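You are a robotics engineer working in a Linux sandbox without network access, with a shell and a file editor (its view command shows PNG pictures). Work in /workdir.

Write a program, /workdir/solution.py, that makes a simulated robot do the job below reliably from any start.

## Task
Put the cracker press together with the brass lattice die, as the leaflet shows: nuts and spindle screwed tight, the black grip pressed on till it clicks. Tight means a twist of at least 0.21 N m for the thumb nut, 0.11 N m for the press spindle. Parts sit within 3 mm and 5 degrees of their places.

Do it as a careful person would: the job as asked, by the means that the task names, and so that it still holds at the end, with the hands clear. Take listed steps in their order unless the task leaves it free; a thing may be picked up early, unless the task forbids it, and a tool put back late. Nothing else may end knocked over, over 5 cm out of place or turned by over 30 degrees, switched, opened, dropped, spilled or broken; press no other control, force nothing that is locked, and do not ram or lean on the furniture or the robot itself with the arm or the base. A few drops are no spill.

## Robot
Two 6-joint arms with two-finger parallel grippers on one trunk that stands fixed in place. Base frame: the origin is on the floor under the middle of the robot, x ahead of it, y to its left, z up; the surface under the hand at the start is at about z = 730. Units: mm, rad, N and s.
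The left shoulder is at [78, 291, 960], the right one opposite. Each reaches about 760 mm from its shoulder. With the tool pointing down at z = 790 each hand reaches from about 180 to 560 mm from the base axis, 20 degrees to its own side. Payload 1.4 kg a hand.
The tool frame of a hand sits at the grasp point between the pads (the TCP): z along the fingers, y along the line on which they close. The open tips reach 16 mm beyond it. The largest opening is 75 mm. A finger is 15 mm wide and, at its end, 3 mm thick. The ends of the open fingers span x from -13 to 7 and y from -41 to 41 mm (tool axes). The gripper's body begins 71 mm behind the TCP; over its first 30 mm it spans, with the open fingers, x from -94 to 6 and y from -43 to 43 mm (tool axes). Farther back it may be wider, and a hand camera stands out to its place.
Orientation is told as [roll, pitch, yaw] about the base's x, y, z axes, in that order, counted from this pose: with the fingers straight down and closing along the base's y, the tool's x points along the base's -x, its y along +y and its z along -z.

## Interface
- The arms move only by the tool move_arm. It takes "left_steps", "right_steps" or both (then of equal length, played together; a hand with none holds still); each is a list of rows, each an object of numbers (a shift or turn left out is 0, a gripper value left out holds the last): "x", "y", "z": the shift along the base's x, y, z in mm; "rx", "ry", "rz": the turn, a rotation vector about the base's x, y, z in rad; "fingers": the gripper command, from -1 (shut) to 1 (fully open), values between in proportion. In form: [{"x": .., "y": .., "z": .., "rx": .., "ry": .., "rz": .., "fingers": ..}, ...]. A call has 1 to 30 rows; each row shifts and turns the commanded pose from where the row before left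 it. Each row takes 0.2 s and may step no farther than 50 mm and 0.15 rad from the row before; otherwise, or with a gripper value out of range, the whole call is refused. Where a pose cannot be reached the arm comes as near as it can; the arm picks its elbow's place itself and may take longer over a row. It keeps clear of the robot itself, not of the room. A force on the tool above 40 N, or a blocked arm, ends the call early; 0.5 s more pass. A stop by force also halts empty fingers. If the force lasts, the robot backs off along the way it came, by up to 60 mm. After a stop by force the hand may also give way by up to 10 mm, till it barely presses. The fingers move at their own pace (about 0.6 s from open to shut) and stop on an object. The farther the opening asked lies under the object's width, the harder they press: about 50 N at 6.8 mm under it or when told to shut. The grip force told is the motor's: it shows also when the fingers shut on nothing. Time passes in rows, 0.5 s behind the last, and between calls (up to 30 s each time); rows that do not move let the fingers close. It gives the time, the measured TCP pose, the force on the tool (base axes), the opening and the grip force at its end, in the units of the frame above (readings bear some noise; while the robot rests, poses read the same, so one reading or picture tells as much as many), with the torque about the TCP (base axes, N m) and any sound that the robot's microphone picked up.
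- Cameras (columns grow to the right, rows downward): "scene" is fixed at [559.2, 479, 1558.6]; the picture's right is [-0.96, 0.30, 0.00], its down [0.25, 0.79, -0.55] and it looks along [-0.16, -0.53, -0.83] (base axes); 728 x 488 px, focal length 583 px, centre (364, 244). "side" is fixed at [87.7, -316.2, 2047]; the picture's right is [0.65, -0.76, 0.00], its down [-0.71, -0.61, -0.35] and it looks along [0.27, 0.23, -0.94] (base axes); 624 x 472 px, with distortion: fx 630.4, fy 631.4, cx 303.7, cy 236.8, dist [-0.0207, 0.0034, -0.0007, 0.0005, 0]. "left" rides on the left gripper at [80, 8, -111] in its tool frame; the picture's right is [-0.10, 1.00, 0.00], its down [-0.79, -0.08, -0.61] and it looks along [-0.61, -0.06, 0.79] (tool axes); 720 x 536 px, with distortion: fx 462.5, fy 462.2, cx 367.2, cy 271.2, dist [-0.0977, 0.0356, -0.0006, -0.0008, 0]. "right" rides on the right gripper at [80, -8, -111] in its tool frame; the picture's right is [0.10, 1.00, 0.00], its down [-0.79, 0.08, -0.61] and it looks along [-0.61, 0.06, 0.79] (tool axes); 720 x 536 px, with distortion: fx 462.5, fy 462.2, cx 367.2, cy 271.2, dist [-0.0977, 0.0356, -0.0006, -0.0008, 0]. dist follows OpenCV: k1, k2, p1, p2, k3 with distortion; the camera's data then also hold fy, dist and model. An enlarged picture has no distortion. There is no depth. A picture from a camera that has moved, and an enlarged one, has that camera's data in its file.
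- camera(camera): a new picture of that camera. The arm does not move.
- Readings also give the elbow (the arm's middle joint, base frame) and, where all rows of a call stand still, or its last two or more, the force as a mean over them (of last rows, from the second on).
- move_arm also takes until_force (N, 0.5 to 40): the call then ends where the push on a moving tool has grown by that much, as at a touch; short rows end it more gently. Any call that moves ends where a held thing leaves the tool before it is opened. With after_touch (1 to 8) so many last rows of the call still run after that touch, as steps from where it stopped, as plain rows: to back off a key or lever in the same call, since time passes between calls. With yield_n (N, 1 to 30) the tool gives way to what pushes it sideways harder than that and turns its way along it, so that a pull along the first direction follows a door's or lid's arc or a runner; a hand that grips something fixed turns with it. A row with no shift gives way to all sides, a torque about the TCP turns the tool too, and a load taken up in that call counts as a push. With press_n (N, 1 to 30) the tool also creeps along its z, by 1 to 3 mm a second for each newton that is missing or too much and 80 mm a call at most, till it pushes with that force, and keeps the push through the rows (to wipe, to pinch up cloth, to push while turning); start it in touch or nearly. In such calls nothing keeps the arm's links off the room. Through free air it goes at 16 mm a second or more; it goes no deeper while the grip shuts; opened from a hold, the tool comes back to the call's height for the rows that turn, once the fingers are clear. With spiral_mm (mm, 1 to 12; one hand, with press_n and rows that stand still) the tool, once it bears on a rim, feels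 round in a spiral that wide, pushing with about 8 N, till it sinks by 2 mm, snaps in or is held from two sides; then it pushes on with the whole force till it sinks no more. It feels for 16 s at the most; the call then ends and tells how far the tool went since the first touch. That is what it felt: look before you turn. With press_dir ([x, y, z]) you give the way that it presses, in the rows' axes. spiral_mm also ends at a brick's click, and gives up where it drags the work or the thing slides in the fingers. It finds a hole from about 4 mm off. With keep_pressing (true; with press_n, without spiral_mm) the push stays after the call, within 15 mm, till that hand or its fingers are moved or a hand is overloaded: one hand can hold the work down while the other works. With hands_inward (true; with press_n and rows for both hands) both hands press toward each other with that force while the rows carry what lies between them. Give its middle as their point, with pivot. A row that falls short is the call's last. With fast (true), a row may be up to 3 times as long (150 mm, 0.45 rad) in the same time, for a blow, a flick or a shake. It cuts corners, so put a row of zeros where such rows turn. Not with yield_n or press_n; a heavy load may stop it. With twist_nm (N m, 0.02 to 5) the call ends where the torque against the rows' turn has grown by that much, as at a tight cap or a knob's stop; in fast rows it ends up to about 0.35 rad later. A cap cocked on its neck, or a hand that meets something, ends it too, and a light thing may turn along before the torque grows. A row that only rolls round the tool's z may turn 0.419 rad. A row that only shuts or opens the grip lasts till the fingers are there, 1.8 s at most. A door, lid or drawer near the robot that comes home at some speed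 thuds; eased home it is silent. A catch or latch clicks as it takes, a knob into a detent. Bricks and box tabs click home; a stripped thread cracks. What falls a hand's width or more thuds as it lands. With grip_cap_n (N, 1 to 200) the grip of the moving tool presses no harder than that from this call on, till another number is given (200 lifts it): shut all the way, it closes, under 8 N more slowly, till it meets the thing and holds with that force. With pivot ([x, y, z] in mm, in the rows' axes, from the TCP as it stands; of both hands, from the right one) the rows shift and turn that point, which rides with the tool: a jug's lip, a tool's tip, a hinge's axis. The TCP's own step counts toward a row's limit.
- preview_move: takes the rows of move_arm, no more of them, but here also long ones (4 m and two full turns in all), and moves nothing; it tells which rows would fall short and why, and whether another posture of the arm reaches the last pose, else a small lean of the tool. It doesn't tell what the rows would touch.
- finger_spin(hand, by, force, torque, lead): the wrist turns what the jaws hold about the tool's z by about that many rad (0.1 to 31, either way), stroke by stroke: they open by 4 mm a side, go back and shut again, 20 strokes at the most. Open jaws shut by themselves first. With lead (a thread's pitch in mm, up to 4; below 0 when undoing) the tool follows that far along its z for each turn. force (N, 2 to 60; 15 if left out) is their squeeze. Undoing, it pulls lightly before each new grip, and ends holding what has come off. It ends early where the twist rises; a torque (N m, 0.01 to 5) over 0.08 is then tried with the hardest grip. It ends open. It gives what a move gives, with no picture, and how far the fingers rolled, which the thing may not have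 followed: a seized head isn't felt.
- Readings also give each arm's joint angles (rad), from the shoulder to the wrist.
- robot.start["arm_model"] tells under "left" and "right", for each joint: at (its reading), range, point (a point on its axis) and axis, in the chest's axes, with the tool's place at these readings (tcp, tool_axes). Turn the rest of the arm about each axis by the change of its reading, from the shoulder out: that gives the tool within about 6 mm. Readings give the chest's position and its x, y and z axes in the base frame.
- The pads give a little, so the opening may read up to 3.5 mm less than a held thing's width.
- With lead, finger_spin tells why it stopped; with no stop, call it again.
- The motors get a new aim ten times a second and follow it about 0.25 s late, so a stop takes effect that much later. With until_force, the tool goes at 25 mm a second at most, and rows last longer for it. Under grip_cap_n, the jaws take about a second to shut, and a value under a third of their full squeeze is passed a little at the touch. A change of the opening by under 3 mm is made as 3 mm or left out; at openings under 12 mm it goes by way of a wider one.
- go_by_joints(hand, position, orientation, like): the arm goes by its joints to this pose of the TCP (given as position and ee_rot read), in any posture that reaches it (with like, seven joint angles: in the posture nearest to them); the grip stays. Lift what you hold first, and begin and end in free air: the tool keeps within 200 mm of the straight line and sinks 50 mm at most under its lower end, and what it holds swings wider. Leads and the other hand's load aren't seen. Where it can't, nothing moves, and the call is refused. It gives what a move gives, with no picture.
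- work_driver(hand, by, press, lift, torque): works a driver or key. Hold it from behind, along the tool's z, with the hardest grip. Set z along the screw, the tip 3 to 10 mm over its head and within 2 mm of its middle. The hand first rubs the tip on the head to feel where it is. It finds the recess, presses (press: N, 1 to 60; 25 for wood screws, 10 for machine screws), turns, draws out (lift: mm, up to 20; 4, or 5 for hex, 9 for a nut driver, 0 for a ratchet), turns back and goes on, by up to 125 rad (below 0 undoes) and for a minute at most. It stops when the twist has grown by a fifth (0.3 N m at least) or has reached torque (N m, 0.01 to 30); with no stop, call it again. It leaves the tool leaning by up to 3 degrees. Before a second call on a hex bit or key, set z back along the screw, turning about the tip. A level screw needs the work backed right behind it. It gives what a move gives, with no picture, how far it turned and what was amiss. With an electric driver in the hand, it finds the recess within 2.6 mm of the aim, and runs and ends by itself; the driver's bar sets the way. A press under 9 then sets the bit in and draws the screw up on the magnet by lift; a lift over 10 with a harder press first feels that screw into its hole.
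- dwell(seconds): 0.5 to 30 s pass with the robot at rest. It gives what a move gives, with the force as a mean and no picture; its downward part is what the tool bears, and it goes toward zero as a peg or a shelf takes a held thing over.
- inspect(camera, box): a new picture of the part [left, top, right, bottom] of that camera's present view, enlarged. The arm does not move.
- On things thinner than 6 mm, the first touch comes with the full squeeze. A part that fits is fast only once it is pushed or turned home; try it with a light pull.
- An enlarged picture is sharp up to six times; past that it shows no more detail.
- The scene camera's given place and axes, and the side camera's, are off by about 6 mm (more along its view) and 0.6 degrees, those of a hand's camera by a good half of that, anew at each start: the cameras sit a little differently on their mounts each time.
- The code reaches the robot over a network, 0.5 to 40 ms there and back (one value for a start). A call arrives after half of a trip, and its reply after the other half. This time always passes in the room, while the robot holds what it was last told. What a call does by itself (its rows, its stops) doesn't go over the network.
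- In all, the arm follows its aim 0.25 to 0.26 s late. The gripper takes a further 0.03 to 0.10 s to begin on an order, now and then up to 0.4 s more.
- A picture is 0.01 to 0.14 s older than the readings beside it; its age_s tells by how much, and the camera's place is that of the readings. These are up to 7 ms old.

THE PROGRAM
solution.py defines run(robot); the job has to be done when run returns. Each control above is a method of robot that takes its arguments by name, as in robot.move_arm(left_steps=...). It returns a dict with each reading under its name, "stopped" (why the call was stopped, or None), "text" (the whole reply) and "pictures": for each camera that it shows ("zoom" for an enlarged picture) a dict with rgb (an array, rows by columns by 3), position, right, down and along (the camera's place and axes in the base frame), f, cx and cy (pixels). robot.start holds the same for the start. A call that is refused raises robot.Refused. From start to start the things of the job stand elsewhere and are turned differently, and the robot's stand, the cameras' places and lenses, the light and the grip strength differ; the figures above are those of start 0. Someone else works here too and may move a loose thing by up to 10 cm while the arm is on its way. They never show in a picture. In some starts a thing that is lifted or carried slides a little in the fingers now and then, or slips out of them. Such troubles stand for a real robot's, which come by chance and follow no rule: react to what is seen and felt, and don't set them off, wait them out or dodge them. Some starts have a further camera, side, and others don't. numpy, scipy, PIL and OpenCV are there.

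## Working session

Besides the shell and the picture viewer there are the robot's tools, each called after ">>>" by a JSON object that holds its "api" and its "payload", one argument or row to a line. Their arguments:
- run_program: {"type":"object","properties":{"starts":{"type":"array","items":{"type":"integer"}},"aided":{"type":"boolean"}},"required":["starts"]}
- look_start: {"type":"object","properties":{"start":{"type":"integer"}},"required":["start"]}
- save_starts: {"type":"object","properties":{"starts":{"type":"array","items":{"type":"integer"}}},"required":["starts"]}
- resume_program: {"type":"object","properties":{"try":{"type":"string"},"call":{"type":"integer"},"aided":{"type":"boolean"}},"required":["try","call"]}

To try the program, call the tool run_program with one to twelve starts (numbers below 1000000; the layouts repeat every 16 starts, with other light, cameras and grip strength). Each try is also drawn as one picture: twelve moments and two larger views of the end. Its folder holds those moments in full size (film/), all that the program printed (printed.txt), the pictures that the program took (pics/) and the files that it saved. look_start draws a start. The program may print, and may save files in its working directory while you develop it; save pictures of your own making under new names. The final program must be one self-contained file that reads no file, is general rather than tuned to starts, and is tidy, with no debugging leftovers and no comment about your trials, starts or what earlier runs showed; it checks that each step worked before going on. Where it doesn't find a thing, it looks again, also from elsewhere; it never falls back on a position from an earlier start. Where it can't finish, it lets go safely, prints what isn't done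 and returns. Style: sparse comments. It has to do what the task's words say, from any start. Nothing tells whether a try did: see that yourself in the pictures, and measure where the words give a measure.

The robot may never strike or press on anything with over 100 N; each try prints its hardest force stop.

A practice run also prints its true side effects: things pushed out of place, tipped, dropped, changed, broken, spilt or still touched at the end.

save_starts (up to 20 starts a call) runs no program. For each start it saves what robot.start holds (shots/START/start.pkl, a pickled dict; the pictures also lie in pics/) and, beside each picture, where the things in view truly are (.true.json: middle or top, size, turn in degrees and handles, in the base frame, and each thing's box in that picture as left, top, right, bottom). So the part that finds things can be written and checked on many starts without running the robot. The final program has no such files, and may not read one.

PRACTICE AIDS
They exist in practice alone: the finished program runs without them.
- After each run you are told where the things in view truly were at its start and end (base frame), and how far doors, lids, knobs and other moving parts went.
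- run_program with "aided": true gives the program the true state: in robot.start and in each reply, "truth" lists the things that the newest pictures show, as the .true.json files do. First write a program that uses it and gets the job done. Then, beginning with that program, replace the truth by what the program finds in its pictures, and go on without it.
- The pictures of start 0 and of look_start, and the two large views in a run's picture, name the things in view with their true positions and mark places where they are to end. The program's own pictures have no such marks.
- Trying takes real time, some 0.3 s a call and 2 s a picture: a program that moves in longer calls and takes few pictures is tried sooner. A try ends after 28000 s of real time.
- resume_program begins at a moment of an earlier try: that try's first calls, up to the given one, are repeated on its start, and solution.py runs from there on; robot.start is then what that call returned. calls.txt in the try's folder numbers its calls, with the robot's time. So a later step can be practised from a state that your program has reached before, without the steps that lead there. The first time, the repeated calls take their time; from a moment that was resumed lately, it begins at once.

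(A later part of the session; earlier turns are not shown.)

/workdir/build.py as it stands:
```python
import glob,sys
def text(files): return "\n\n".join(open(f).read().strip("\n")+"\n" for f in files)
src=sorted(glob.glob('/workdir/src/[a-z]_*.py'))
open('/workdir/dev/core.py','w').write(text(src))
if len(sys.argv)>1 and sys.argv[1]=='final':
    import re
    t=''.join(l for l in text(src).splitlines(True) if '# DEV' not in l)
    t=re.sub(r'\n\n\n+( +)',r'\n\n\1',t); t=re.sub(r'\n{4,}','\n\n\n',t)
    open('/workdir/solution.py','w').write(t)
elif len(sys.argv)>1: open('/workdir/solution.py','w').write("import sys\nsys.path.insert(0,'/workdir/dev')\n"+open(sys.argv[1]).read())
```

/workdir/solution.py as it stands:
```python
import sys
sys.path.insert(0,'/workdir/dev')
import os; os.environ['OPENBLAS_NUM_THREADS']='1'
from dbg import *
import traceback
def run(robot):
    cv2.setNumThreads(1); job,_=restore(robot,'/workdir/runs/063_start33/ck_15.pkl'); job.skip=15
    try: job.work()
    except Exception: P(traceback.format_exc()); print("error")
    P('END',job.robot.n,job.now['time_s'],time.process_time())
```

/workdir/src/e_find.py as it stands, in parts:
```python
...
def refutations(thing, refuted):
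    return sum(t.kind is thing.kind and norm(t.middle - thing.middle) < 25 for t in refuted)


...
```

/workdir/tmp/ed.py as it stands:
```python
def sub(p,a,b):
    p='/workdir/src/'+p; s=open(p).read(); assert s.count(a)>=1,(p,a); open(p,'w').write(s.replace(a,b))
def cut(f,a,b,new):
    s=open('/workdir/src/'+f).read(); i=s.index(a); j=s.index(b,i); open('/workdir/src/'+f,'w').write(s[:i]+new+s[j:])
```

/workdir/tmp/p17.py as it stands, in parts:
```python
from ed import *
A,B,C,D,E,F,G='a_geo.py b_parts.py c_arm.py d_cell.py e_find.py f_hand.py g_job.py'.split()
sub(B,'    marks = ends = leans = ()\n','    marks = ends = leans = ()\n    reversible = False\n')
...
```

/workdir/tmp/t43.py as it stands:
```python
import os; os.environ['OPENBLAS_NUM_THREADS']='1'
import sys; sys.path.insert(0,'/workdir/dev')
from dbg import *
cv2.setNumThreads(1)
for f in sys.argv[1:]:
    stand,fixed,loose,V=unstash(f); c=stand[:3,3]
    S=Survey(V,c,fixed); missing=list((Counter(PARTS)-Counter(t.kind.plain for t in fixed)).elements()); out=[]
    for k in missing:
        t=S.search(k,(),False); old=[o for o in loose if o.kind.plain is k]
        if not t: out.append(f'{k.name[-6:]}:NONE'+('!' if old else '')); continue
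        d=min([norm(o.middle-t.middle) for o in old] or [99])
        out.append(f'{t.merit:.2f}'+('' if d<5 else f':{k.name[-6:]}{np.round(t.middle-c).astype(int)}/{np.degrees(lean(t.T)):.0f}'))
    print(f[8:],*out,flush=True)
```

>>> {"api": "resume_program", "payload": {
  "try": "063_start33",
  "call": 1285
}}

```text
start 33: the program crashed; ended at 2618 s after 168 calls; force stops 0; side effects: none; picture: runs/064_start33/film.png
truly, at the start (base frame, mm): lattice die middle [441.0, 287.0, 759.0], turned -16.0 degrees; sealing ring middle [312.0, 172.0, 746.0], turned -26.0 degrees; press barrel middle [565.0, 175.0, 782.0], turned -90.0 degrees; piston middle [465.0, 175.0, 767.0], turned -90.0 degrees; barrel collar middle [585.0, 260.0, 749.0], turned -157.0 degrees; press yoke middle [368.0, 43.0, 748.0], turned 82.0 degrees; thumb nut middle [336.0, -88.0, 749.0], turned -148.0 degrees; thumb nut middle [325.0, -292.0, 740.0], turned 25.0 degrees; press spindle middle [404.0, -225.0, 756.0], turned 158.0 degrees; hand grip middle [523.0, -277.0, 757.0], turned 40.0 degrees; press stand middle [485.0, 25.0, 847.0], turned -90.0 degrees; star die middle [350.0, 265.0, 759.0], turned -90.0 degrees; plywood work board middle [570.0, 25.0, 747.0], turned -90.0 degrees
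truly, at the end (base frame, mm): lattice die middle [484.0, 25.0, 823.0], turned -17.0 degrees; sealing ring middle [484.0, 25.0, 826.0], turned -5.0 degrees; press barrel middle [483.0, 25.0, 870.0], turned -136.0 degrees; piston middle [484.0, 25.0, 865.0], turned -101.0 degrees; barrel collar middle [483.0, 26.0, 911.0], turned 160.0 degrees; press yoke middle [484.0, 23.0, 925.0], turned 89.0 degrees; thumb nut middle [482.0, -36.0, 938.0], turned 139.0 degrees; thumb nut middle [485.0, 84.0, 938.0], turned 171.0 degrees; press spindle middle [484.0, 23.0, 948.0], turned -145.0 degrees; hand grip middle [523.0, -277.0, 757.0], turned 40.0 degrees; press stand middle [484.0, 24.0, 847.0], turned -91.0 degrees; plywood work board middle [570.0, 25.0, 747.0], turned -90.0 degrees; star die middle [350.0, 265.0, 759.0], turned -90.0 degrees; leaflet middle [734.0, 25.0, 875.0], turned -90.0 degrees
Setback: the spindle is not where it was.
Setback: the spindle is not where it was.
error
Traceback (most recent call last):
  File "solution.py", line 10, in run
    P('END',job.robot.n,job.now['time_s'],time.process_time())
            ^^^^^^^^^^^
AttributeError: 'NoneType' object has no attribute 'n'
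```

```bash
cd /workdir; cut -c1-250 runs/064_start33/log.txt | tail -70; cp tmp/final_v3.py solution.py
```

```text
===== 15 start the spindle
CHECKPOINT 15 1285 t 2306.7
examine spindle 0.18 [128, -88, 14, 90] gone ['socket']
TROUBLE the spindle is not where it was 1291 2314.8
survey [('ar die', 0.75, -136, 238, 17, 0), ('grip', 0.79, 42, -302, 15, 0), ('socket', 0.64, 84, -149, 11, 0)]
survey [('ar die', 0.75, -136, 239, 17, 0), ('grip', 0.79, 40, -301, 15, 0), ('socket', 0.64, 84, -149, 11, 0)]
survey [('ar die', 0.75, -135, 240, 17, 0), ('grip', 0.79, 41, -301, 15, 0), ('socket', 0.69, 84, -148, 11, 0), ('pindle', 0.39, 129, -81, 14, 90)]
examine spindle 0.24 [130, -82, 14, 90] gone []
plan spindle None inf None
shunt 8.10400471674098 51 [-75, -175, 14, 90]
  seen spindle 0.29 [ 2.1   1.41  0.5   0.05 -0.09  0.15]
TROUBLE the spindle is not where it was 1393 2524.8
survey [('ar die', 0.75, -135, 239, 17, 0), ('grip', 0.79, 42, -302, 15, 0), ('socket', 0.69, 84, -149, 11, 0), ('pindle', 0.32, 127, -80, 14, 90)]
examine spindle 0.42 [128, -80, 14, 90] gone []
plan spindle right 6.4 [15.79 85.  ]
  seen spindle 0.47 [ 5.21  2.81 -0.27  0.02 -0.06  0.08]
      LAG 1432 [3.2 1.  9.5] [-13.2  -5.    3.7] [0.34 1.33 0.59 0.86 1.5  1.6 ]
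      LAG 1433 [4.7 1.5 9.9] [6.3 2.1 3.1] [0.34 1.32 0.61 0.86 1.5  1.6 ]
  at [ 1.02  0.5   0.99  0.02 -0.25  0.32]
  seen spindle 0.45 [ 2.71  1.1  -0.03 -0.03 -0.01 -0.18]
  at [-0.88 -0.19  0.99  0.11  0.06  0.15]
  gap spindle 26.9 59.3
  load spindle 0.45 0.45 0 [-1.35  1.22  0.13  0.04  0.39 -0.42] 26.9
  load spindle 0.45 0.62 0.64 [-2.24 -0.02  2.99 -0.    0.99  0.14] 26.9
  load spindle 0.69 0.69 0.55 [ 0.2  -0.06  1.28  0.01  0.85 -0.05] 26.9
    err [-0.33  3.39 14.15 -0.43  0.99  0.47] [ 1.6 -0.1  0. ]
  load spindle 0.69 0.69 0.58 [-0.63  0.05  0.01 -0.01  0.59  0.24] 26.9
    err [ 0.66  0.59 12.57  0.52  0.92 -0.01] [ 3.7  2.9 -0.2]
  seated spindle 0.64 [-0.79 -0.61 -0.84  0.74  0.05  0.  ]
===== 16 screw the spindle tight
Traceback (most recent call last):
  File "solution.py", line 8, in run
    try: job.work()
         ~~~~~~~~^^
  File "/workdir/dev/core.py", line 2188, in work
    self.mark(i, name)  # DEV
    ~~~~~~~~~^^^^^^^^^
  File "/workdir/dev/core.py", line 2202, in mark
    dbg.checkpoint(self, f"{i:02d}")  # DEV
    ~~~~~~~~~~~~~~^^^^^^^^^^^^^^^^^^
  File "/workdir/dev/dbg.py", line 29, in checkpoint
    pickle.dump((r.n,cell,extra),open(f'ck_{name}.pkl','wb')); cell.robot=r; cell.now=now; P('CHECKPOINT',name,r.n,'t',cell.now['time_s'])
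    ~~~~~~~~~~~^^^^^^^^^^^^^^^^^^^^^^^^^^^^^^^^^^^^^^^^^^^^^^
_pickle.PicklingError: Can't pickle <core.Kind object at 0x7f5248529e10>: it's not the same object as core.SPINDLE
```

```bash
cd /workdir/tmp; python3 - <<'EOF'
from ed import *
sub('e_find.py','sum(t.kind is thing.kind and norm(t.middle','sum(t.kind.plain is thing.kind.plain and norm(t.middle')
EOF
cd ..; python3 build.py; python3 build.py final; cp solution.py tmp/final_v4.py; cp -r src src_bak13; python3 tmp/lint.py | grep -v shadow; awk 'length>120' solution.py; grep -n -E "DEV|dbg|open\(|pickle" solution.py; diff tmp/final_v3.py solution.py; cd tmp; (timeout 500 python3 t33.py 33 36 & timeout 500 python3 t33.py 39 32; wait)
```

```text
436c436
<     reversible = False
---
>     reversible = lengthwise = shiny = False
447,451c447,455
<     def held_at(self, pad, width):
<         """The same part, gripped elsewhere."""
<         other = object.__new__(Kind)
<         vars(other).update(vars(self), pad=pad, width=width)
<         return other
---
>     @cached_property
>     def variants(self):
>         """The same part in every way to grip it: as usual, near an end, or from end to end."""
>         ways = [dict(pad=pad, width=width) for pad, width in self.ends]
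>         ways += [dict(pad=self.height / 2, width=self.height, lengthwise=True)] * (self.height < 62 and not self.sides)
>         kinds = [object.__new__(Kind) for _ in ways]
>         for kind, way in zip(kinds, ways):
>             vars(kind).update(vars(self), **way)
>         return [self, *kinds]
503c507
<            width=29.4, pad=8.5, seat=189, entry=20.5, weight=0.7, drop=7.3, pitch=1.25, tight=0.21,
---
>            shiny=True, width=29.4, pad=8.5, seat=189, entry=20.5, weight=0.7, drop=7.3, pitch=1.25, tight=0.21,
509c513
<                lies=pi / 2, ends=[(9, 12), (51, 12)])
---
>                lies=pi / 2, ends=[(9, 12), (51, 12)], shiny=True)
517c521
< LEAFLET = Kind("leaflet", [Solid([(x, y, z) for x, z in ((148, 0), (330, 270), (360, 270), (360, 0))
---
> LEAFLET = Kind("leaflet", [Solid([(x, y, z) for x, z in ((151, 0), (330, 270), (360, 270), (360, 0))
1109a1114,1116
>     if kind.lengthwise:
>         across = shift(z=kind.pad) @ tip(pi / 2) @ shift(z=-kind.depth)
>         return [(kind.tilt, across @ spin(a)) for a in (pi / 2, -pi / 2)]
1118c1125,1126
<     return tools[(abs(tools[:, 2, 1]) < 0.28) & (tools[:, 2, 2] < 0.3) & (lowest > TABLE)]
---
>     level = abs(tools[:, 2, 1]) < (0.28 if kind is kind.plain else 0.4)
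>     return tools[level & (tools[:, 2, 2] < 0.3) & (lowest > TABLE)]
1189c1197
<     return sum(t.kind is thing.kind and norm(t.middle - thing.middle) < 25 for t in refuted)
---
>     return sum(t.kind.plain is thing.kind.plain and norm(t.middle - thing.middle) < 25 for t in refuted)
1216c1224,1225
<         view.flow[cv2.dilate(view.paint(thing.kind.shape, thing.T), np.ones((7, 7))) > 0] = 0
---
>         T = shift(32 * (thing.kind is LEAFLET)) @ thing.T  # what lies at the leaflet's foot shows in front of it
>         view.flow[cv2.dilate(view.paint(thing.kind.shape, T), np.ones((7, 7))) > 0] = 0
1247a1257,1258
>         possible = LEAFLET.distance(X - self.centre) > min(kind.high - kind.middle) + 2
>         possible &= odd | (self.beyond(X) < 5)
1249c1260
<             return self.votes(views, kind, T, offsets).reshape(48, 48)
---
>             return (possible * self.votes(views, kind, T, offsets)).reshape(48, 48)
1255c1266
<         return (total / weight).reshape(48, 48)
---
>         return (possible * total / weight).reshape(48, 48)
1265a1277,1281
>     def beyond(self, X):
>         """How far points are outside the board's edges."""
>         place = (X - self.centre)[..., :2]
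>         return np.maximum(BOARD_EDGES[0] - place, place - BOARD_EDGES[1]).max(-1)
> 
1268,1269c1284
<         place = (apply(T, kind.middle) - self.centre)[:2]
<         beyond = np.max([BOARD_EDGES[0] - place, place - BOARD_EDGES[1]])
---
>         beyond = self.beyond(apply(T, kind.middle))
1286,1287c1301,1305
<         tints = [np.median(sample(v.tints, v.pixel(apply(thing.T, kind.core))), axis=0) for v in views]
<         thing.merit *= likeness(kind, np.median(tints, axis=0)) ** 0.5
---
>         tints = np.array([sample(v.tints, v.pixel(apply(thing.T, kind.core))) for v in views])
>         if kind.shiny:  # most of it mirrors lamps and surroundings
>             thing.merit *= np.median(np.percentile(likeness(kind, tints), 90, axis=1)) ** 0.5
>         else:
>             thing.merit *= likeness(kind, np.median(np.median(tints, axis=1), axis=0)) ** 0.5
1445c1463
<         views, before = list(views), [Thing(t.kind.plain, t.T, t.merit) for t in self.loose if t.merit]
---
>         views, before, found = list(views), [Thing(t.kind.plain, t.T, t.merit) for t in self.loose if t.merit], []
1453c1471,1472
<             self.loose += filter(None, [survey.search(kind, self.refuted, swing < 0) for kind in self.missing])
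---
>             new = list(filter(None, [survey.search(kind, self.refuted, swing < 0) for kind in self.missing]))
>             self.loose, found = self.loose + new, new + found
1455a1475,1477
>         for thing in found:
>             if thing.kind in self.missing and not any(map(thing.overlaps, self.things)):
>                 self.loose.append(thing)
1747d1768
<         kinds = [plain] + [plain.held_at(*end) for end in plain.ends]
1754c1775
<                 for kind in kinds if onward < best[0] - 2 else ():
---
>                 for kind in plain.variants if onward < best[0] - 2 else ():
1756c1777
<                     best = min(best, (cost + onward, kind, T, *way), key=lambda b: b[0])
---
>                     best = min(best, (cost + onward + 8 * kind.lengthwise, kind, T, *way), key=lambda b: b[0])
39 The thumb nut is tight at 0.24 N m.
The thumb nut is tight at 0.23 N m.
The spindle is tight at 0.22 N m.
2 cpu 19 sim 1414
33 The thumb nut is tight at 0.24 N m.
The thumb nut is tight at 0.24 N m.
The spindle is tight at 0.20 N m.
2 cpu 23 sim 1398
36 [shunt] The thumb nut is tight at 0.21 N m.
The thumb nut is tight at 0.23 N m.
The spindle is tight at 0.24 N m.
2 cpu 23 sim 1437
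32 [shunt] The thumb nut is tight at 0.22 N m.
The thumb nut is tight at 0.23 N m.
The spindle is tight at 0.20 N m.
2 cpu 30 sim 1487
```

```bash
cd /workdir/tmp; ls ../runs/{057,047}_*/s0040_survey.pkl | xargs -P 2 -n 5 timeout 550 python3 t43.py
```

```text
047_start64/s0040_survey.pkl 0.78 1.00 0.81 0.77 0.74 0.71 0.85 0.90 0.80 0.75 0.67 0.47
047_start72/s0040_survey.pkl 0.76 1.08 0.82 0.79 0.79 0.70 0.82 0.99:yoke[88 -3  6]/0 0.79 0.74 0.72 0.59
047_start65/s0040_survey.pkl 0.76 0.97 0.86 0.85 0.64 0.66 0.77 0.86 0.72 0.78 0.54 0.47
047_start76/s0040_survey.pkl 0.81 0.94 0.84 0.76 0.68 0.77 0.85 0.88 0.75 0.52 0.60 0.48
047_start66/s0040_survey.pkl 0.79 0.94 0.82 0.82 0.72 0.67 0.84 0.98 0.77 0.73 0.66 0.50
047_start78/s0040_survey.pkl 0.74 0.94 0.79 0.78 0.66 0.67 0.81 0.94 0.75 0.70 0.46 0.51
047_start68/s0040_survey.pkl 0.80 0.95 0.79 0.85 0.72 0.69 0.84 0.89 0.76 0.76 0.75 0.50
047_start80/s0040_survey.pkl 0.78 0.97 0.83 0.80 0.72 0.71 0.83 0.91 0.78 0.76 0.68 0.47
047_start71/s0040_survey.pkl 0.75 0.98 0.86 0.77 0.75 0.64 0.86 0.82 0.68 0.73 0.67 0.51
047_start84/s0040_survey.pkl 0.84 1.02 0.78 0.85 0.69 0.71 0.78 0.89 0.77 0.78 0.77 0.52
057_start2/s0040_survey.pkl 0.80 0.97 0.83 0.80 0.74 0.72 0.83 0.95 0.76 0.72 0.71 0.52
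047_start87/s0040_survey.pkl 0.73 1.04 0.84 0.80 0.71 0.64 0.85 0.83 0.77 0.75 mb nut:NONE! 0.51
047_start88/s0040_survey.pkl 0.77 1.03 0.84 0.79 0.75 0.70 0.80 0.97 0.72 0.76 0.66 0.54
057_start3/s0040_survey.pkl 0.68 1.06 0.80 0.82 0.65 0.71 0.85 0.93 0.64 0.76 0.72 0.50
057_start4/s0040_survey.pkl 0.77 0.95 0.80 0.78 0.68 0.72 0.85 0.86 0.81 0.83 0.77 0.51
057_start0/s0040_survey.pkl 0.80 0.98 0.81 0.76 0.74 0.69 0.84 0.92 0.74 0.71 0.69 0.48
057_start5/s0040_survey.pkl 0.74 0.99 0.84 0.80 0.81 0.61 0.74 0.84 0.74 0.71 0.69 0.52
057_start1/s0040_survey.pkl 0.77 1.04 0.86 0.85 0.64 0.66 0.73 0.91 0.73 0.78 mb nut:NONE! 0.50
057_start6/s0040_survey.pkl 0.87 0.91 0.80 0.76 0.74 0.69 0.80 0.99 0.76 0.69 0.63 0.45
057_start11/s0040_survey.pkl 0.79 0.98 0.86 0.79 0.67 0.68 0.82 0.89 0.75 0.72 0.71 0.49
```

>>> {"api": "run_program", "payload": {
  "starts": [149,150,151,152,153,154,155,156,157,158,159,160]
}}

```text
start 149: the program ran to its end; ended at 2007 s after 1152 calls; force stops 0; side effects: none; picture: runs/065_start149/film.png
truly, at the start (base frame, mm): lattice die middle [310.0, 83.0, 759.0], turned 35.0 degrees; sealing ring middle [477.0, -170.0, 746.0], turned 101.0 degrees; press barrel middle [585.0, 71.0, 782.0], turned 3.0 degrees; piston middle [465.0, 125.0, 767.0], turned -90.0 degrees; barrel collar middle [567.0, 152.0, 749.0], turned 51.0 degrees; press yoke middle [342.0, -56.0, 748.0], turned 79.0 degrees; thumb nut middle [482.0, -238.0, 749.0], turned 178.0 degrees; thumb nut middle [606.0, -273.0, 749.0], turned -70.0 degrees; press spindle middle [409.0, -143.0, 756.0], turned -5.0 degrees; hand grip middle [459.0, -316.0, 757.0], turned -49.0 degrees; star die middle [350.0, 215.0, 759.0], turned -90.0 degrees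; orange t-shirt middle [560.0, -478.0, 752.0], its own corners (two of the hem, then the upper outer ends) [[583.0, -529.0, 733.0], [554.0, -474.0, 732.0], [622.0, -446.0, 731.0], [445.0, -522.0, 731.0]], the middle of its top edge [525.0, -433.0, 732.0], 22% lying open; folded teal t-shirt middle [443.0, -777.0, 761.0], turned -89.0 degrees; folded teal t-shirt middle [454.0, -784.0, 740.0], turned -91.0 degrees
truly, at the end (base frame, mm): lattice die middle [484.0, -25.0, 823.0], turned -14.0 degrees; sealing ring middle [484.0, -26.0, 826.0], turned 101.0 degrees; press barrel middle [483.0, -25.0, 870.0], turned 25.0 degrees; piston middle [484.0, -25.0, 865.0], turned -110.0 degrees; barrel collar middle [485.0, -25.0, 911.0], turned 27.0 degrees; press yoke middle [485.0, -25.0, 925.0], turned 90.0 degrees; thumb nut middle [484.0, -85.0, 938.0], turned 102.0 degrees; thumb nut middle [485.0, 35.0, 938.0], turned 6.0 degrees; press spindle middle [485.0, -25.0, 938.0], turned -138.0 degrees; hand grip middle [485.0, -25.0, 968.0], turned -9.0 degrees; star die middle [350.0, 215.0, 759.0], turned -90.0 degrees; orange t-shirt middle [560.0, -478.0, 752.0], its own corners (two of the hem, then the upper outer ends) [[583.0, -529.0, 733.0], [554.0, -474.0, 732.0], [622.0, -446.0, 731.0], [445.0, -522.0, 731.0]], the middle of its top edge [525.0, -433.0, 732.0], 22% lying open
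Setback: the lattice die is not where it was.
The thumb nut is tight at 0.23 N m.
The thumb nut is tight at 0.48 N m.
The spindle is tight at 0.31 N m.

start 150: the program ran to its end; ended at 2009 s after 1179 calls; force stops 1, the hardest at 40 N; side effects: none; picture: runs/065_start150/film.png
truly, at the start (base frame, mm): lattice die middle [479.0, 271.0, 759.0], turned 84.0 degrees; sealing ring middle [351.0, -10.0, 746.0], turned 19.0 degrees; press barrel middle [503.0, 168.0, 782.0], turned 125.0 degrees; piston middle [371.0, 166.0, 767.0], turned -35.0 degrees; barrel collar middle [616.0, 321.0, 749.0], turned -112.0 degrees; press yoke middle [517.0, -210.0, 748.0], turned -8.0 degrees; thumb nut middle [507.0, -275.0, 749.0], turned 103.0 degrees; thumb nut middle [297.0, -225.0, 749.0], turned -103.0 degrees; press spindle middle [409.0, -213.0, 756.0], turned -171.0 degrees; hand grip middle [589.0, -37.0, 757.0], turned -88.0 degrees; press stand middle [485.0, 25.0, 847.0], turned -90.0 degrees; star die middle [350.0, 265.0, 759.0], turned -90.0 degrees; plywood work board middle [570.0, 25.0, 747.0], turned -90.0 degrees
truly, at the end (base frame, mm): lattice die middle [484.0, 26.0, 823.0], turned 83.0 degrees; sealing ring middle [484.0, 26.0, 826.0], turned 73.0 degrees; press barrel middle [484.0, 26.0, 870.0], turned 86.0 degrees; piston middle [484.0, 24.0, 865.0], turned -48.0 degrees; barrel collar middle [484.0, 25.0, 911.0], turned -160.0 degrees; press yoke middle [486.0, 26.0, 925.0], turned 90.0 degrees; thumb nut middle [485.0, 85.0, 938.0], turned 177.0 degrees; thumb nut middle [485.0, -35.0, 938.0], turned -117.0 degrees; press spindle middle [486.0, 25.0, 938.0], turned -176.0 degrees; hand grip middle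 [486.0, 25.0, 968.0], turned -131.0 degrees; star die middle [350.0, 265.0, 759.0], turned -90.0 degrees; orange t-shirt middle [560.0, -428.0, 752.0], its own corners (two of the hem, then the upper outer ends) [[583.0, -479.0, 733.0], [554.0, -424.0, 732.0], [622.0, -396.0, 731.0], [445.0, -472.0, 731.0]], the middle of its top edge [525.0, -383.0, 732.0], 22% lying open; folded teal t-shirt middle [443.0, -727.0, 761.0], turned -89.0 degrees; folded teal t-shirt middle [454.0, -734.0, 740.0], turned -91.0 degrees
The thumb nut is tight at 0.23 N m.
The thumb nut is tight at 0.26 N m.
The spindle is tight at 0.33 N m.

start 151: the program ran to its end; ended at 2006 s after 1163 calls; force stops 0; side effects: none; picture: runs/065_start151/film.png
truly, at the start (base frame, mm): lattice die middle [495.0, 165.0, 759.0], turned -90.0 degrees; sealing ring middle [366.0, -212.0, 746.0], turned -155.0 degrees; press barrel middle [615.0, 75.0, 782.0], turned -90.0 degrees; piston middle [515.0, 75.0, 767.0], turned -90.0 degrees; barrel collar middle [601.0, 200.0, 749.0], turned 28.0 degrees; press yoke middle [362.0, -68.0, 748.0], turned 79.0 degrees; thumb nut middle [451.0, -342.0, 749.0], turned -108.0 degrees; thumb nut middle [383.0, -390.0, 743.0], turned -172.0 degrees; press spindle middle [523.0, -264.0, 756.0], turned -131.0 degrees; hand grip middle [519.0, -342.0, 757.0], turned -63.0 degrees; press stand middle [535.0, -75.0, 847.0], turned -90.0 degrees; star die middle [400.0, 165.0, 759.0], turned -90.0 degrees
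truly, at the end (base frame, mm): lattice die middle [534.0, -75.0, 823.0], turned -128.0 degrees; sealing ring middle [533.0, -75.0, 826.0], turned -178.0 degrees; press barrel middle [534.0, -75.0, 870.0], turned -99.0 degrees; piston middle [534.0, -76.0, 865.0], turned -98.0 degrees; barrel collar middle [535.0, -75.0, 911.0], turned 22.0 degrees; press yoke middle [535.0, -76.0, 925.0], turned 90.0 degrees; thumb nut middle [535.0, -15.0, 938.0], turned 16.0 degrees; thumb nut middle [534.0, -135.0, 938.0], turned 145.0 degrees; press spindle middle [535.0, -76.0, 938.0], turned -169.0 degrees; hand grip middle [535.0, -76.0, 968.0], turned -30.0 degrees; star die middle [400.0, 165.0, 759.0], turned -90.0 degrees; orange t-shirt middle [610.0, -528.0, 752.0], its own corners (two of the hem, then the upper outer ends) [[633.0, -579.0, 733.0], [604.0, -524.0, 732.0], [672.0, -496.0, 731.0], [495.0, -572.0, 731.0]], the middle of its top edge [575.0, -483.0, 732.0], 22% lying open
Setback: the piston is not where it was.
The thumb nut is tight at 0.28 N m.
The thumb nut is tight at 0.30 N m.
The spindle is tight at 0.37 N m.

start 152: the program ran to its end; ended at 1945 s after 1087 calls; force stops 0; side effects: none; picture: runs/065_start152/film.png
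truly, at the start (base frame, mm): lattice die middle [355.0, -20.0, 759.0], turned -107.0 degrees; sealing ring middle [338.0, 108.0, 746.0], turned 75.0 degrees; press barrel middle [463.0, 265.0, 782.0], turned -131.0 degrees; piston middle [469.0, 150.0, 767.0], turned -180.0 degrees; barrel collar middle [587.0, 231.0, 749.0], turned -160.0 degrees; press yoke middle [573.0, -28.0, 748.0], turned 87.0 degrees; thumb nut middle [531.0, -158.0, 749.0], turned -38.0 degrees; thumb nut middle [579.0, -208.0, 749.0], turned -176.0 degrees; press spindle middle [537.0, -262.0, 756.0], turned -59.0 degrees; hand grip middle [464.0, -290.0, 757.0], turned -45.0 degrees; star die middle [350.0, 215.0, 759.0], turned -90.0 degrees; orange t-shirt middle [560.0, -478.0, 752.0], its own corners (two of the hem, then the upper outer ends) [[583.0, -529.0, 733.0], [554.0, -474.0, 732.0], [622.0, -446.0, 731.0], [445.0, -522.0, 731.0]], the middle of its top edge [525.0, -433.0, 732.0], 22% lying open; folded teal t-shirt middle [443.0, -777.0, 761.0], turned -89.0 degrees
truly, at the end (base frame, mm): lattice die middle [484.0, -25.0, 823.0], turned -145.0 degrees; sealing ring middle [484.0, -26.0, 826.0], turned 15.0 degrees; press barrel middle [484.0, -25.0, 870.0], turned 176.0 degrees; piston middle [485.0, -25.0, 865.0], turned 159.0 degrees; barrel collar middle [485.0, -24.0, 911.0], turned 161.0 degrees; press yoke middle [486.0, -24.0, 925.0], turned 90.0 degrees; thumb nut middle [485.0, 35.0, 938.0], turned -18.0 degrees; thumb nut middle [485.0, -85.0, 938.0], turned 15.0 degrees; press spindle middle [486.0, -24.0, 938.0], turned -156.0 degrees; hand grip middle [486.0, -24.0, 968.0], turned -11.0 degrees; star die middle [350.0, 215.0, 759.0], turned -90.0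 degrees; orange t-shirt middle [560.0, -478.0, 752.0], its own corners (two of the hem, then the upper outer ends) [[583.0, -529.0, 733.0], [554.0, -474.0, 732.0], [622.0, -446.0, 731.0], [445.0, -522.0, 731.0]], the middle of its top edge [525.0, -433.0, 732.0], 22% lying open
The thumb nut is tight at 0.34 N m.
The thumb nut is tight at 0.51 N m.
The spindle is tight at 0.42 N m.

start 153: the program ran to its end; ended at 2184 s after 1202 calls; force stops 0; side effects: none; picture: runs/065_start153/film.png
truly, at the start (base frame, mm): lattice die middle [490.0, 169.0, 759.0], turned 95.0 degrees; sealing ring middle [332.0, 45.0, 746.0], turned 114.0 degrees; press barrel middle [589.0, 72.0, 782.0], turned -10.0 degrees; piston middle [464.0, 97.0, 767.0], turned 162.0 degrees; barrel collar middle [587.0, 193.0, 749.0], turned 123.0 degrees; press yoke middle [349.0, -100.0, 748.0], turned -40.0 degrees; thumb nut middle [605.0, -298.0, 749.0], turned -90.0 degrees; thumb nut middle [339.0, -349.0, 749.0], turned -10.0 degrees; press spindle middle [478.0, -361.0, 756.0], turned 171.0 degrees; hand grip middle [440.0, -297.0, 757.0], turned 29.0 degrees; press stand middle [485.0, -75.0, 847.0], turned -90.0 degrees; plywood work board middle [570.0, -75.0, 747.0], turned -90.0 degrees; star die middle [350.0, 165.0, 759.0], turned -90.0 degrees; leaflet middle [734.0, -75.0, 875.0], turned -90.0 degrees
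truly, at the end (base frame, mm): lattice die middle [482.0, -74.0, 823.0], turned 44.0 degrees; sealing ring middle [482.0, -75.0, 826.0], turned 58.0 degrees; press barrel middle [482.0, -74.0, 870.0], turned 1.0 degrees; piston middle [482.0, -74.0, 865.0], turned 151.0 degrees; barrel collar middle [481.0, -74.0, 911.0], turned 73.0 degrees; press yoke middle [483.0, -75.0, 925.0], turned 85.0 degrees; thumb nut middle [487.0, -15.0, 938.0], turned -61.0 degrees; thumb nut middle [477.0, -134.0, 938.0], turned -45.0 degrees; press spindle middle [483.0, -75.0, 938.0], turned 173.0 degrees; hand grip middle [483.0, -75.0, 968.0], turned 57.0 degrees; star die middle [350.0, 165.0, 759.0], turned -90.0 degrees; orange t-shirt middle [560.0, -528.0, 752.0], its own corners (two of the hem, then the upper outer ends) [[583.0, -579.0, 733.0], [554.0, -524.0, 732.0], [622.0, -496.0, 731.0], [445.0, -572.0, 731.0]], the middle of its top edge [525.0, -483.0, 732.0], 22% lying open
Setback: stopped in row 5 (right hand): the held thing left the tool; the commanded pose is now the measured one.
The thumb nut is tight at 0.35 N m.
The thumb nut is tight at 0.43 N m.
Setback: the stand is not where it was.
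The spindle is tight at 0.28 N m.

start 154: the program ran to its end; ended at 2149 s after 1212 calls; force stops 0; side effects: none; picture: runs/065_start154/film.png
truly, at the start (base frame, mm): lattice die middle [432.0, 212.0, 759.0], turned -46.0 degrees; sealing ring middle [365.0, 70.0, 746.0], turned -90.0 degrees; press barrel middle [565.0, 75.0, 782.0], turned -90.0 degrees; piston middle [473.0, 109.0, 767.0], turned -11.0 degrees; barrel collar middle [632.0, 217.0, 749.0], turned -33.0 degrees; press yoke middle [355.0, -85.0, 748.0], turned -90.0 degrees; thumb nut middle [313.0, -298.0, 749.0], turned -58.0 degrees; thumb nut middle [589.0, -148.0, 749.0], turned 3.0 degrees; press spindle middle [307.0, -147.0, 756.0], turned 86.0 degrees; hand grip middle [464.0, -257.0, 757.0], turned -5.0 degrees; star die middle [350.0, 165.0, 759.0], turned -90.0 degrees; press stand middle [485.0, -75.0, 847.0], turned -90.0 degrees; plywood work board middle [570.0, -75.0, 747.0], turned -90.0 degrees
truly, at the end (base frame, mm): lattice die middle [484.0, -75.0, 823.0], turned -91.0 degrees; sealing ring middle [485.0, -75.0, 826.0], turned -141.0 degrees; press barrel middle [485.0, -75.0, 870.0], turned -104.0 degrees; piston middle [484.0, -75.0, 865.0], turned -25.0 degrees; barrel collar middle [484.0, -75.0, 911.0], turned -78.0 degrees; press yoke middle [485.0, -76.0, 925.0], turned -90.0 degrees; thumb nut middle [484.0, -135.0, 937.0], turned 164.0 degrees; thumb nut middle [485.0, -15.0, 938.0], turned 177.0 degrees; press spindle middle [485.0, -76.0, 938.0], turned -141.0 degrees; hand grip middle [485.0, -76.0, 968.0], turned 20.0 degrees; star die middle [350.0, 165.0, 759.0], turned -90.0 degrees; orange t-shirt middle [560.0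, -528.0, 752.0], its own corners (two of the hem, then the upper outer ends) [[583.0, -579.0, 733.0], [554.0, -524.0, 732.0], [622.0, -496.0, 731.0], [445.0, -572.0, 731.0]], the middle of its top edge [525.0, -483.0, 732.0], 22% lying open
The thumb nut is tight at 0.24 N m.
The thumb nut is tight at 0.32 N m.
The spindle is tight at 0.38 N m.

start 155: the program ran to its end; ended at 1930 s after 1094 calls; force stops 0; side effects: none; picture: runs/065_start155/film.png
truly, at the start (base frame, mm): lattice die middle [445.0, 265.0, 759.0], turned -90.0 degrees; sealing ring middle [365.0, 170.0, 746.0], turned -90.0 degrees; press barrel middle [565.0, 175.0, 782.0], turned -90.0 degrees; piston middle [473.0, 162.0, 767.0], turned 115.0 degrees; barrel collar middle [587.0, 65.0, 749.0], turned 77.0 degrees; press yoke middle [319.0, 48.0, 748.0], turned 71.0 degrees; thumb nut middle [352.0, -63.0, 749.0], turned 33.0 degrees; thumb nut middle [503.0, -210.0, 749.0], turned -11.0 degrees; press spindle middle [506.0, -278.0, 756.0], turned -145.0 degrees; hand grip middle [421.0, -104.0, 757.0], turned 86.0 degrees; press stand middle [485.0, 25.0, 847.0], turned -90.0 degrees; star die middle [350.0, 265.0, 759.0], turned -90.0 degrees; plywood work board middle [570.0, 25.0, 747.0], turned -90.0 degrees
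truly, at the end (base frame, mm): lattice die middle [484.0, 25.0, 823.0], turned -90.0 degrees; sealing ring middle [484.0, 26.0, 826.0], turned -68.0 degrees; press barrel middle [484.0, 25.0, 870.0], turned -135.0 degrees; piston middle [485.0, 26.0, 865.0], turned 112.0 degrees; barrel collar middle [485.0, 24.0, 911.0], turned 68.0 degrees; press yoke middle [485.0, 25.0, 925.0], turned 89.0 degrees; thumb nut middle [485.0, 85.0, 938.0], turned 64.0 degrees; thumb nut middle [484.0, -35.0, 938.0], turned -50.0 degrees; press spindle middle [485.0, 25.0, 938.0], turned -150.0 degrees; hand grip middle [485.0, 25.0, 968.0], turned 100.0 degrees; star die middle [350.0, 265.0, 759.0], turned -90.0 degrees; orange t-shirt middle [560.0, -428.0, 752.0], its own corners (two of the hem, then the upper outer ends) [[583.0, -479.0, 733.0], [554.0, -424.0, 732.0], [622.0, -396.0, 731.0], [445.0, -472.0, 731.0]], the middle of its top edge [525.0, -383.0, 732.0], 22% lying open; folded teal t-shirt middle [443.0, -727.0, 761.0], turned -89.0 degrees; folded teal t-shirt middle [454.0, -734.0, 740.0], turned -91.0 degrees
The thumb nut is tight at 0.32 N m.
The thumb nut is tight at 0.46 N m.
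The spindle is tight at 0.29 N m.

start 156: the program ran to its end; ended at 2164 s after 1229 calls; force stops 0; side effects: none; picture: runs/065_start156/film.png
truly, at the start (base frame, mm): lattice die middle [522.0, 152.0, 759.0], turned 136.0 degrees; sealing ring middle [382.0, 36.0, 746.0], turned 99.0 degrees; press barrel middle [501.0, 45.0, 782.0], turned 106.0 degrees; piston middle [641.0, -156.0, 767.0], turned 103.0 degrees; barrel collar middle [659.0, 163.0, 749.0], turned -146.0 degrees; press yoke middle [405.0, -135.0, 748.0], turned -90.0 degrees; thumb nut middle [367.0, -403.0, 749.0], turned 101.0 degrees; thumb nut middle [525.0, -446.0, 737.0], turned -176.0 degrees; press spindle middle [385.0, -258.0, 756.0], turned 82.0 degrees; hand grip middle [524.0, -264.0, 757.0], turned 119.0 degrees; press stand middle [535.0, -125.0, 847.0], turned -90.0 degrees; plywood work board middle [620.0, -125.0, 747.0], turned -90.0 degrees; star die middle [400.0, 115.0, 759.0], turned -90.0 degrees
truly, at the end (base frame, mm): lattice die middle [535.0, -125.0, 823.0], turned 144.0 degrees; sealing ring middle [535.0, -125.0, 826.0], turned 55.0 degrees; press barrel middle [535.0, -125.0, 870.0], turned 69.0 degrees; piston middle [535.0, -125.0, 865.0], turned 75.0 degrees; barrel collar middle [534.0, -124.0, 911.0], turned -155.0 degrees; press yoke middle [534.0, -125.0, 925.0], turned 89.0 degrees; thumb nut middle [535.0, -65.0, 938.0], turned 159.0 degrees; thumb nut middle [534.0, -185.0, 938.0], turned -162.0 degrees; press spindle middle [534.0, -125.0, 938.0], turned -147.0 degrees; hand grip middle [534.0, -125.0, 968.0], turned 131.0 degrees; star die middle [400.0, 115.0, 759.0], turned -90.0 degrees; orange t-shirt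 middle [610.0, -578.0, 752.0], its own corners (two of the hem, then the upper outer ends) [[633.0, -629.0, 733.0], [604.0, -574.0, 732.0], [672.0, -546.0, 731.0], [495.0, -622.0, 731.0]], the middle of its top edge [575.0, -533.0, 732.0], 22% lying open; press stand middle [534.0, -125.0, 847.0], turned -90.0 degrees
Setback: stopped in row 5 (right hand): the held thing left the tool; the commanded pose is now the measured one.
Setback: stopped in row 5 (right hand): the held thing left the tool; the commanded pose is now the measured one.
The thumb nut is tight at 0.37 N m.
The thumb nut is tight at 0.53 N m.
The spindle is tight at 0.37 N m.

start 157: the program ran to its end; ended at 2037 s after 1170 calls; force stops 0; side effects: none; picture: runs/065_start157/film.png
truly, at the start (base frame, mm): lattice die middle [453.0, 37.0, 759.0], turned -62.0 degrees; sealing ring middle [365.0, 20.0, 746.0], turned -90.0 degrees; press barrel middle [591.0, 22.0, 782.0], turned 76.0 degrees; piston middle [594.0, -181.0, 767.0], turned -84.0 degrees; barrel collar middle [576.0, 117.0, 749.0], turned -50.0 degrees; press yoke middle [355.0, -135.0, 748.0], turned -90.0 degrees; thumb nut middle [418.0, -247.0, 749.0], turned -58.0 degrees; thumb nut middle [339.0, -303.0, 749.0], turned -91.0 degrees; press spindle middle [529.0, -369.0, 756.0], turned 137.0 degrees; hand grip middle [329.0, -370.0, 757.0], turned 11.0 degrees; press stand middle [485.0, -125.0, 847.0], turned -90.0 degrees; plywood work board middle [570.0, -125.0, 747.0], turned -90.0 degrees; star die middle [350.0, 115.0, 759.0], turned -90.0 degrees; leaflet middle [734.0, -125.0, 875.0], turned -90.0 degrees
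truly, at the end (base frame, mm): lattice die middle [483.0, -126.0, 823.0], turned -107.0 degrees; sealing ring middle [483.0, -125.0, 826.0], turned -135.0 degrees; press barrel middle [483.0, -126.0, 870.0], turned 69.0 degrees; piston middle [483.0, -126.0, 865.0], turned -92.0 degrees; barrel collar middle [484.0, -125.0, 911.0], turned -81.0 degrees; press yoke middle [484.0, -125.0, 925.0], turned -91.0 degrees; thumb nut middle [485.0, -66.0, 938.0], turned -14.0 degrees; thumb nut middle [483.0, -186.0, 938.0], turned -153.0 degrees; press spindle middle [484.0, -125.0, 938.0], turned -147.0 degrees; hand grip middle [484.0, -126.0, 968.0], turned 46.0 degrees; star die middle [350.0, 115.0, 759.0], turned -90.0 degrees; orange t-shirt middle [560.0, -578.0, 752.0], its own corners (two of the hem, then the upper outer ends) [[583.0, -629.0, 733.0], [554.0, -574.0, 732.0], [622.0, -546.0, 731.0], [445.0, -622.0, 731.0]], the middle of its top edge [525.0, -533.0, 732.0], 22% lying open; press stand middle [484.0, -126.0, 847.0], turned -91.0 degrees
Setback: stopped in row 5 (right hand): the held thing left the tool; the commanded pose is now the measured one.
The thumb nut is tight at 0.54 N m.
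The thumb nut is tight at 0.26 N m.
The spindle is tight at 0.21 N m.

start 158: the program ran to its end; ended at 2026 s after 1132 calls; force stops 0; side effects: none; picture: runs/065_start158/film.png
truly, at the start (base frame, mm): lattice die middle [439.0, 222.0, 759.0], turned -124.0 degrees; sealing ring middle [359.0, 57.0, 746.0], turned -16.0 degrees; press barrel middle [539.0, 142.0, 782.0], turned 180.0 degrees; piston middle [465.0, 125.0, 767.0], turned -90.0 degrees; barrel collar middle [549.0, 258.0, 749.0], turned 175.0 degrees; press yoke middle [314.0, -73.0, 748.0], turned -77.0 degrees; thumb nut middle [392.0, -346.0, 744.0], turned 173.0 degrees; thumb nut middle [385.0, -112.0, 749.0], turned -17.0 degrees; press spindle middle [552.0, -323.0, 756.0], turned -51.0 degrees; hand grip middle [503.0, -243.0, 757.0], turned 3.0 degrees; press stand middle [485.0, -25.0, 847.0], turned -90.0 degrees; plywood work board middle [570.0, -25.0, 747.0], turned -90.0 degrees; star die middle [350.0, 215.0, 759.0], turned -90.0 degrees; leaflet middle [734.0, -25.0, 875.0], turned -90.0 degrees
truly, at the end (base frame, mm): lattice die middle [484.0, -26.0, 823.0], turned -124.0 degrees; sealing ring middle [484.0, -26.0, 826.0], turned -70.0 degrees; press barrel middle [485.0, -25.0, 870.0], turned 135.0 degrees; piston middle [484.0, -26.0, 865.0], turned -104.0 degrees; barrel collar middle [484.0, -25.0, 911.0], turned 136.0 degrees; press yoke middle [485.0, -24.0, 925.0], turned -90.0 degrees; thumb nut middle [484.0, -85.0, 938.0], turned -106.0 degrees; thumb nut middle [485.0, 35.0, 938.0], turned 24.0 degrees; press spindle middle [485.0, -24.0, 938.0], turned 174.0 degrees; hand grip middle [485.0, -24.0, 968.0], turned 31.0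 degrees; star die middle [350.0, 215.0, 759.0], turned -90.0 degrees; orange t-shirt middle [560.0, -478.0, 752.0], its own corners (two of the hem, then the upper outer ends) [[583.0, -529.0, 733.0], [554.0, -474.0, 732.0], [622.0, -446.0, 731.0], [445.0, -522.0, 731.0]], the middle of its top edge [525.0, -433.0, 732.0], 22% lying open
The thumb nut is tight at 0.22 N m.
The thumb nut is tight at 0.31 N m.
The spindle is tight at 0.26 N m.

start 159: the program ran to its end; ended at 1914 s after 1117 calls; force stops 0; side effects: none; picture: runs/065_start159/film.png
truly, at the start (base frame, mm): lattice die middle [445.0, 215.0, 759.0], turned -90.0 degrees; sealing ring middle [389.0, 122.0, 746.0], turned -90.0 degrees; press barrel middle [590.0, 27.0, 782.0], turned -176.0 degrees; piston middle [469.0, -178.0, 767.0], turned -165.0 degrees; barrel collar middle [555.0, 149.0, 749.0], turned -8.0 degrees; press yoke middle [339.0, -16.0, 748.0], turned 123.0 degrees; thumb nut middle [312.0, -194.0, 749.0], turned -14.0 degrees; thumb nut middle [502.0, -242.0, 749.0], turned -86.0 degrees; press spindle middle [331.0, -140.0, 756.0], turned 17.0 degrees; hand grip middle [584.0, -240.0, 757.0], turned 101.0 degrees; star die middle [350.0, 215.0, 759.0], turned -90.0 degrees; press stand middle [485.0, -25.0, 847.0], turned -90.0 degrees; orange t-shirt middle [560.0, -478.0, 752.0], its own corners (two of the hem, then the upper outer ends) [[583.0, -529.0, 733.0], [554.0, -474.0, 732.0], [622.0, -446.0, 731.0], [445.0, -522.0, 731.0]], the middle of its top edge [525.0, -433.0, 732.0], 22% lying open; plywood work board middle [570.0, -25.0, 747.0], turned -90.0 degrees; folded teal t-shirt middle [443.0, -777.0, 761.0], turned -89.0 degrees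; folded teal t-shirt middle [454.0, -784.0, 740.0], turned -91.0 degrees
truly, at the end (base frame, mm): lattice die middle [484.0, -25.0, 823.0], turned -91.0 degrees; sealing ring middle [484.0, -26.0, 826.0], turned -142.0 degrees; press barrel middle [485.0, -25.0, 870.0], turned -139.0 degrees; piston middle [484.0, -25.0, 865.0], turned -152.0 degrees; barrel collar middle [485.0, -25.0, 911.0], turned -31.0 degrees; press yoke middle [485.0, -26.0, 925.0], turned 89.0 degrees; thumb nut middle [485.0, 35.0, 938.0], turned 79.0 degrees; thumb nut middle [484.0, -85.0, 938.0], turned -163.0 degrees; press spindle middle [485.0, -26.0, 938.0], turned 164.0 degrees; hand grip middle [485.0, -26.0, 968.0], turned 133.0 degrees; star die middle [350.0, 215.0, 759.0], turned -90.0 degrees; orange t-shirt middle [560.0, -478.0, 752.0], its own corners (two of the hem, then the upper outer ends) [[583.0, -529.0, 733.0], [554.0, -474.0, 732.0], [622.0, -446.0, 731.0], [445.0, -522.0, 731.0]], the middle of its top edge [525.0, -433.0, 732.0], 22% lying open
The thumb nut is tight at 0.30 N m.
The thumb nut is tight at 0.35 N m.
The spindle is tight at 0.31 N m.

start 160: the program ran to its end; ended at 2111 s after 1232 calls; force stops 0; side effects: none; picture: runs/065_start160/film.png
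truly, at the start (base frame, mm): lattice die middle [470.0, 151.0, 759.0], turned -80.0 degrees; sealing ring middle [377.0, 47.0, 746.0], turned -108.0 degrees; press barrel middle [562.0, 120.0, 782.0], turned 165.0 degrees; piston middle [482.0, 56.0, 767.0], turned -55.0 degrees; barrel collar middle [560.0, 209.0, 749.0], turned 80.0 degrees; press yoke middle [355.0, -85.0, 748.0], turned -90.0 degrees; thumb nut middle [582.0, -108.0, 749.0], turned 52.0 degrees; thumb nut middle [326.0, -324.0, 749.0], turned 76.0 degrees; press spindle middle [598.0, -206.0, 756.0], turned -47.0 degrees; hand grip middle [404.0, -342.0, 757.0], turned -16.0 degrees; star die middle [350.0, 165.0, 759.0], turned -90.0 degrees; press stand middle [485.0, -75.0, 847.0], turned -90.0 degrees; plywood work board middle [570.0, -75.0, 747.0], turned -90.0 degrees; leaflet middle [734.0, -75.0, 875.0], turned -90.0 degrees
truly, at the end (base frame, mm): lattice die middle [484.0, -76.0, 823.0], turned -117.0 degrees; sealing ring middle [484.0, -76.0, 826.0], turned -163.0 degrees; press barrel middle [485.0, -76.0, 870.0], turned 119.0 degrees; piston middle [485.0, -75.0, 865.0], turned -70.0 degrees; barrel collar middle [484.0, -75.0, 911.0], turned 41.0 degrees; press yoke middle [485.0, -75.0, 925.0], turned -90.0 degrees; thumb nut middle [484.0, -135.0, 938.0], turned -13.0 degrees; thumb nut middle [485.0, -15.0, 938.0], turned 97.0 degrees; press spindle middle [485.0, -75.0, 938.0], turned -162.0 degrees; hand grip middle [485.0, -75.0, 968.0], turned 47.0 degrees; star die middle [350.0, 165.0, 759.0], turned -90.0 degrees; orange t-shirt middle [560.0, -528.0, 752.0], its own corners (two of the hem, then the upper outer ends) [[583.0, -579.0, 733.0], [554.0, -524.0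, 732.0], [622.0, -496.0, 731.0], [445.0, -572.0, 731.0]], the middle of its top edge [525.0, -483.0, 732.0], 22% lying open
Setback: the barrel is not where it was.
The thumb nut is tight at 0.25 N m.
The thumb nut is tight at 0.31 N m.
The spindle is tight at 0.32 N m.
Setback: stopped in row 7 (right hand): the held thing left the tool; the commanded pose is now the measured one.
```

```bash
cd /workdir && cmp solution.py tmp/final_v4.py && echo same && wc -l solution.py && ls runs | tail -14 && ls runs/065_start150 runs/065_start153 && cat runs/065_start150/printed.txt && cat runs/065_start153/printed.txt
```

```text
same
2136 solution.py
063_start39
064_start33
065_start149
065_start150
065_start151
065_start152
065_start153
065_start154
065_start155
065_start156
065_start157
065_start158
065_start159
065_start160
runs/065_start150:
calls.txt
film
film.png
pics
printed.txt
solution.py

runs/065_start153:
calls.txt
film
film.png
pics
printed.txt
solution.py
The thumb nut is tight at 0.23 N m.
The thumb nut is tight at 0.26 N m.
The spindle is tight at 0.33 N m.
Setback: stopped in row 5 (right hand): the held thing left the tool; the commanded pose is now the measured one.
The thumb nut is tight at 0.35 N m.
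The thumb nut is tight at 0.43 N m.
Setback: the stand is not where it was.
The spindle is tight at 0.28 N m.
```

```bash
cd /workdir && grep -n -i -E "force|stop" runs/065_start150/calls.txt | grep -i -E "stop|40" | head -30; wc -l runs/065_start150/calls.txt; tail -30 runs/065_start150/calls.txt | cut -c1-260
```

```text
1179 runs/065_start150/calls.txt
1150 1964.3 s move_arm
1151 1964.4 s camera
1152 1967.3 s move_arm
1153 1968.1 s move_arm
1154 1968.1 s camera
1155 1969.7 s move_arm
1156 1969.7 s camera
1157 1971.0 s move_arm
1158 1972.5 s move_arm
1159 1974.5 s move_arm
1160 1974.5 s camera
1161 1979.8 s move_arm
1162 1983.0 s move_arm
1163 1983.0 s camera
1164 1983.8 s go_by_joints
1165 1986.0 s move_arm
1166 1989.6 s move_arm
1167 1989.6 s camera
1168 1990.8 s move_arm
1169 1991.5 s move_arm
1170 1992.7 s move_arm
1171 1994.4 s move_arm
1172 1996.2 s move_arm
1173 1997.9 s move_arm
1174 1999.6 s move_arm
1175 2001.4 s move_arm
1176 2002.1 s go_by_joints
1177 2003.1 s move_arm
1178 2003.8 s move_arm
1179 2008.6 s move_arm
```

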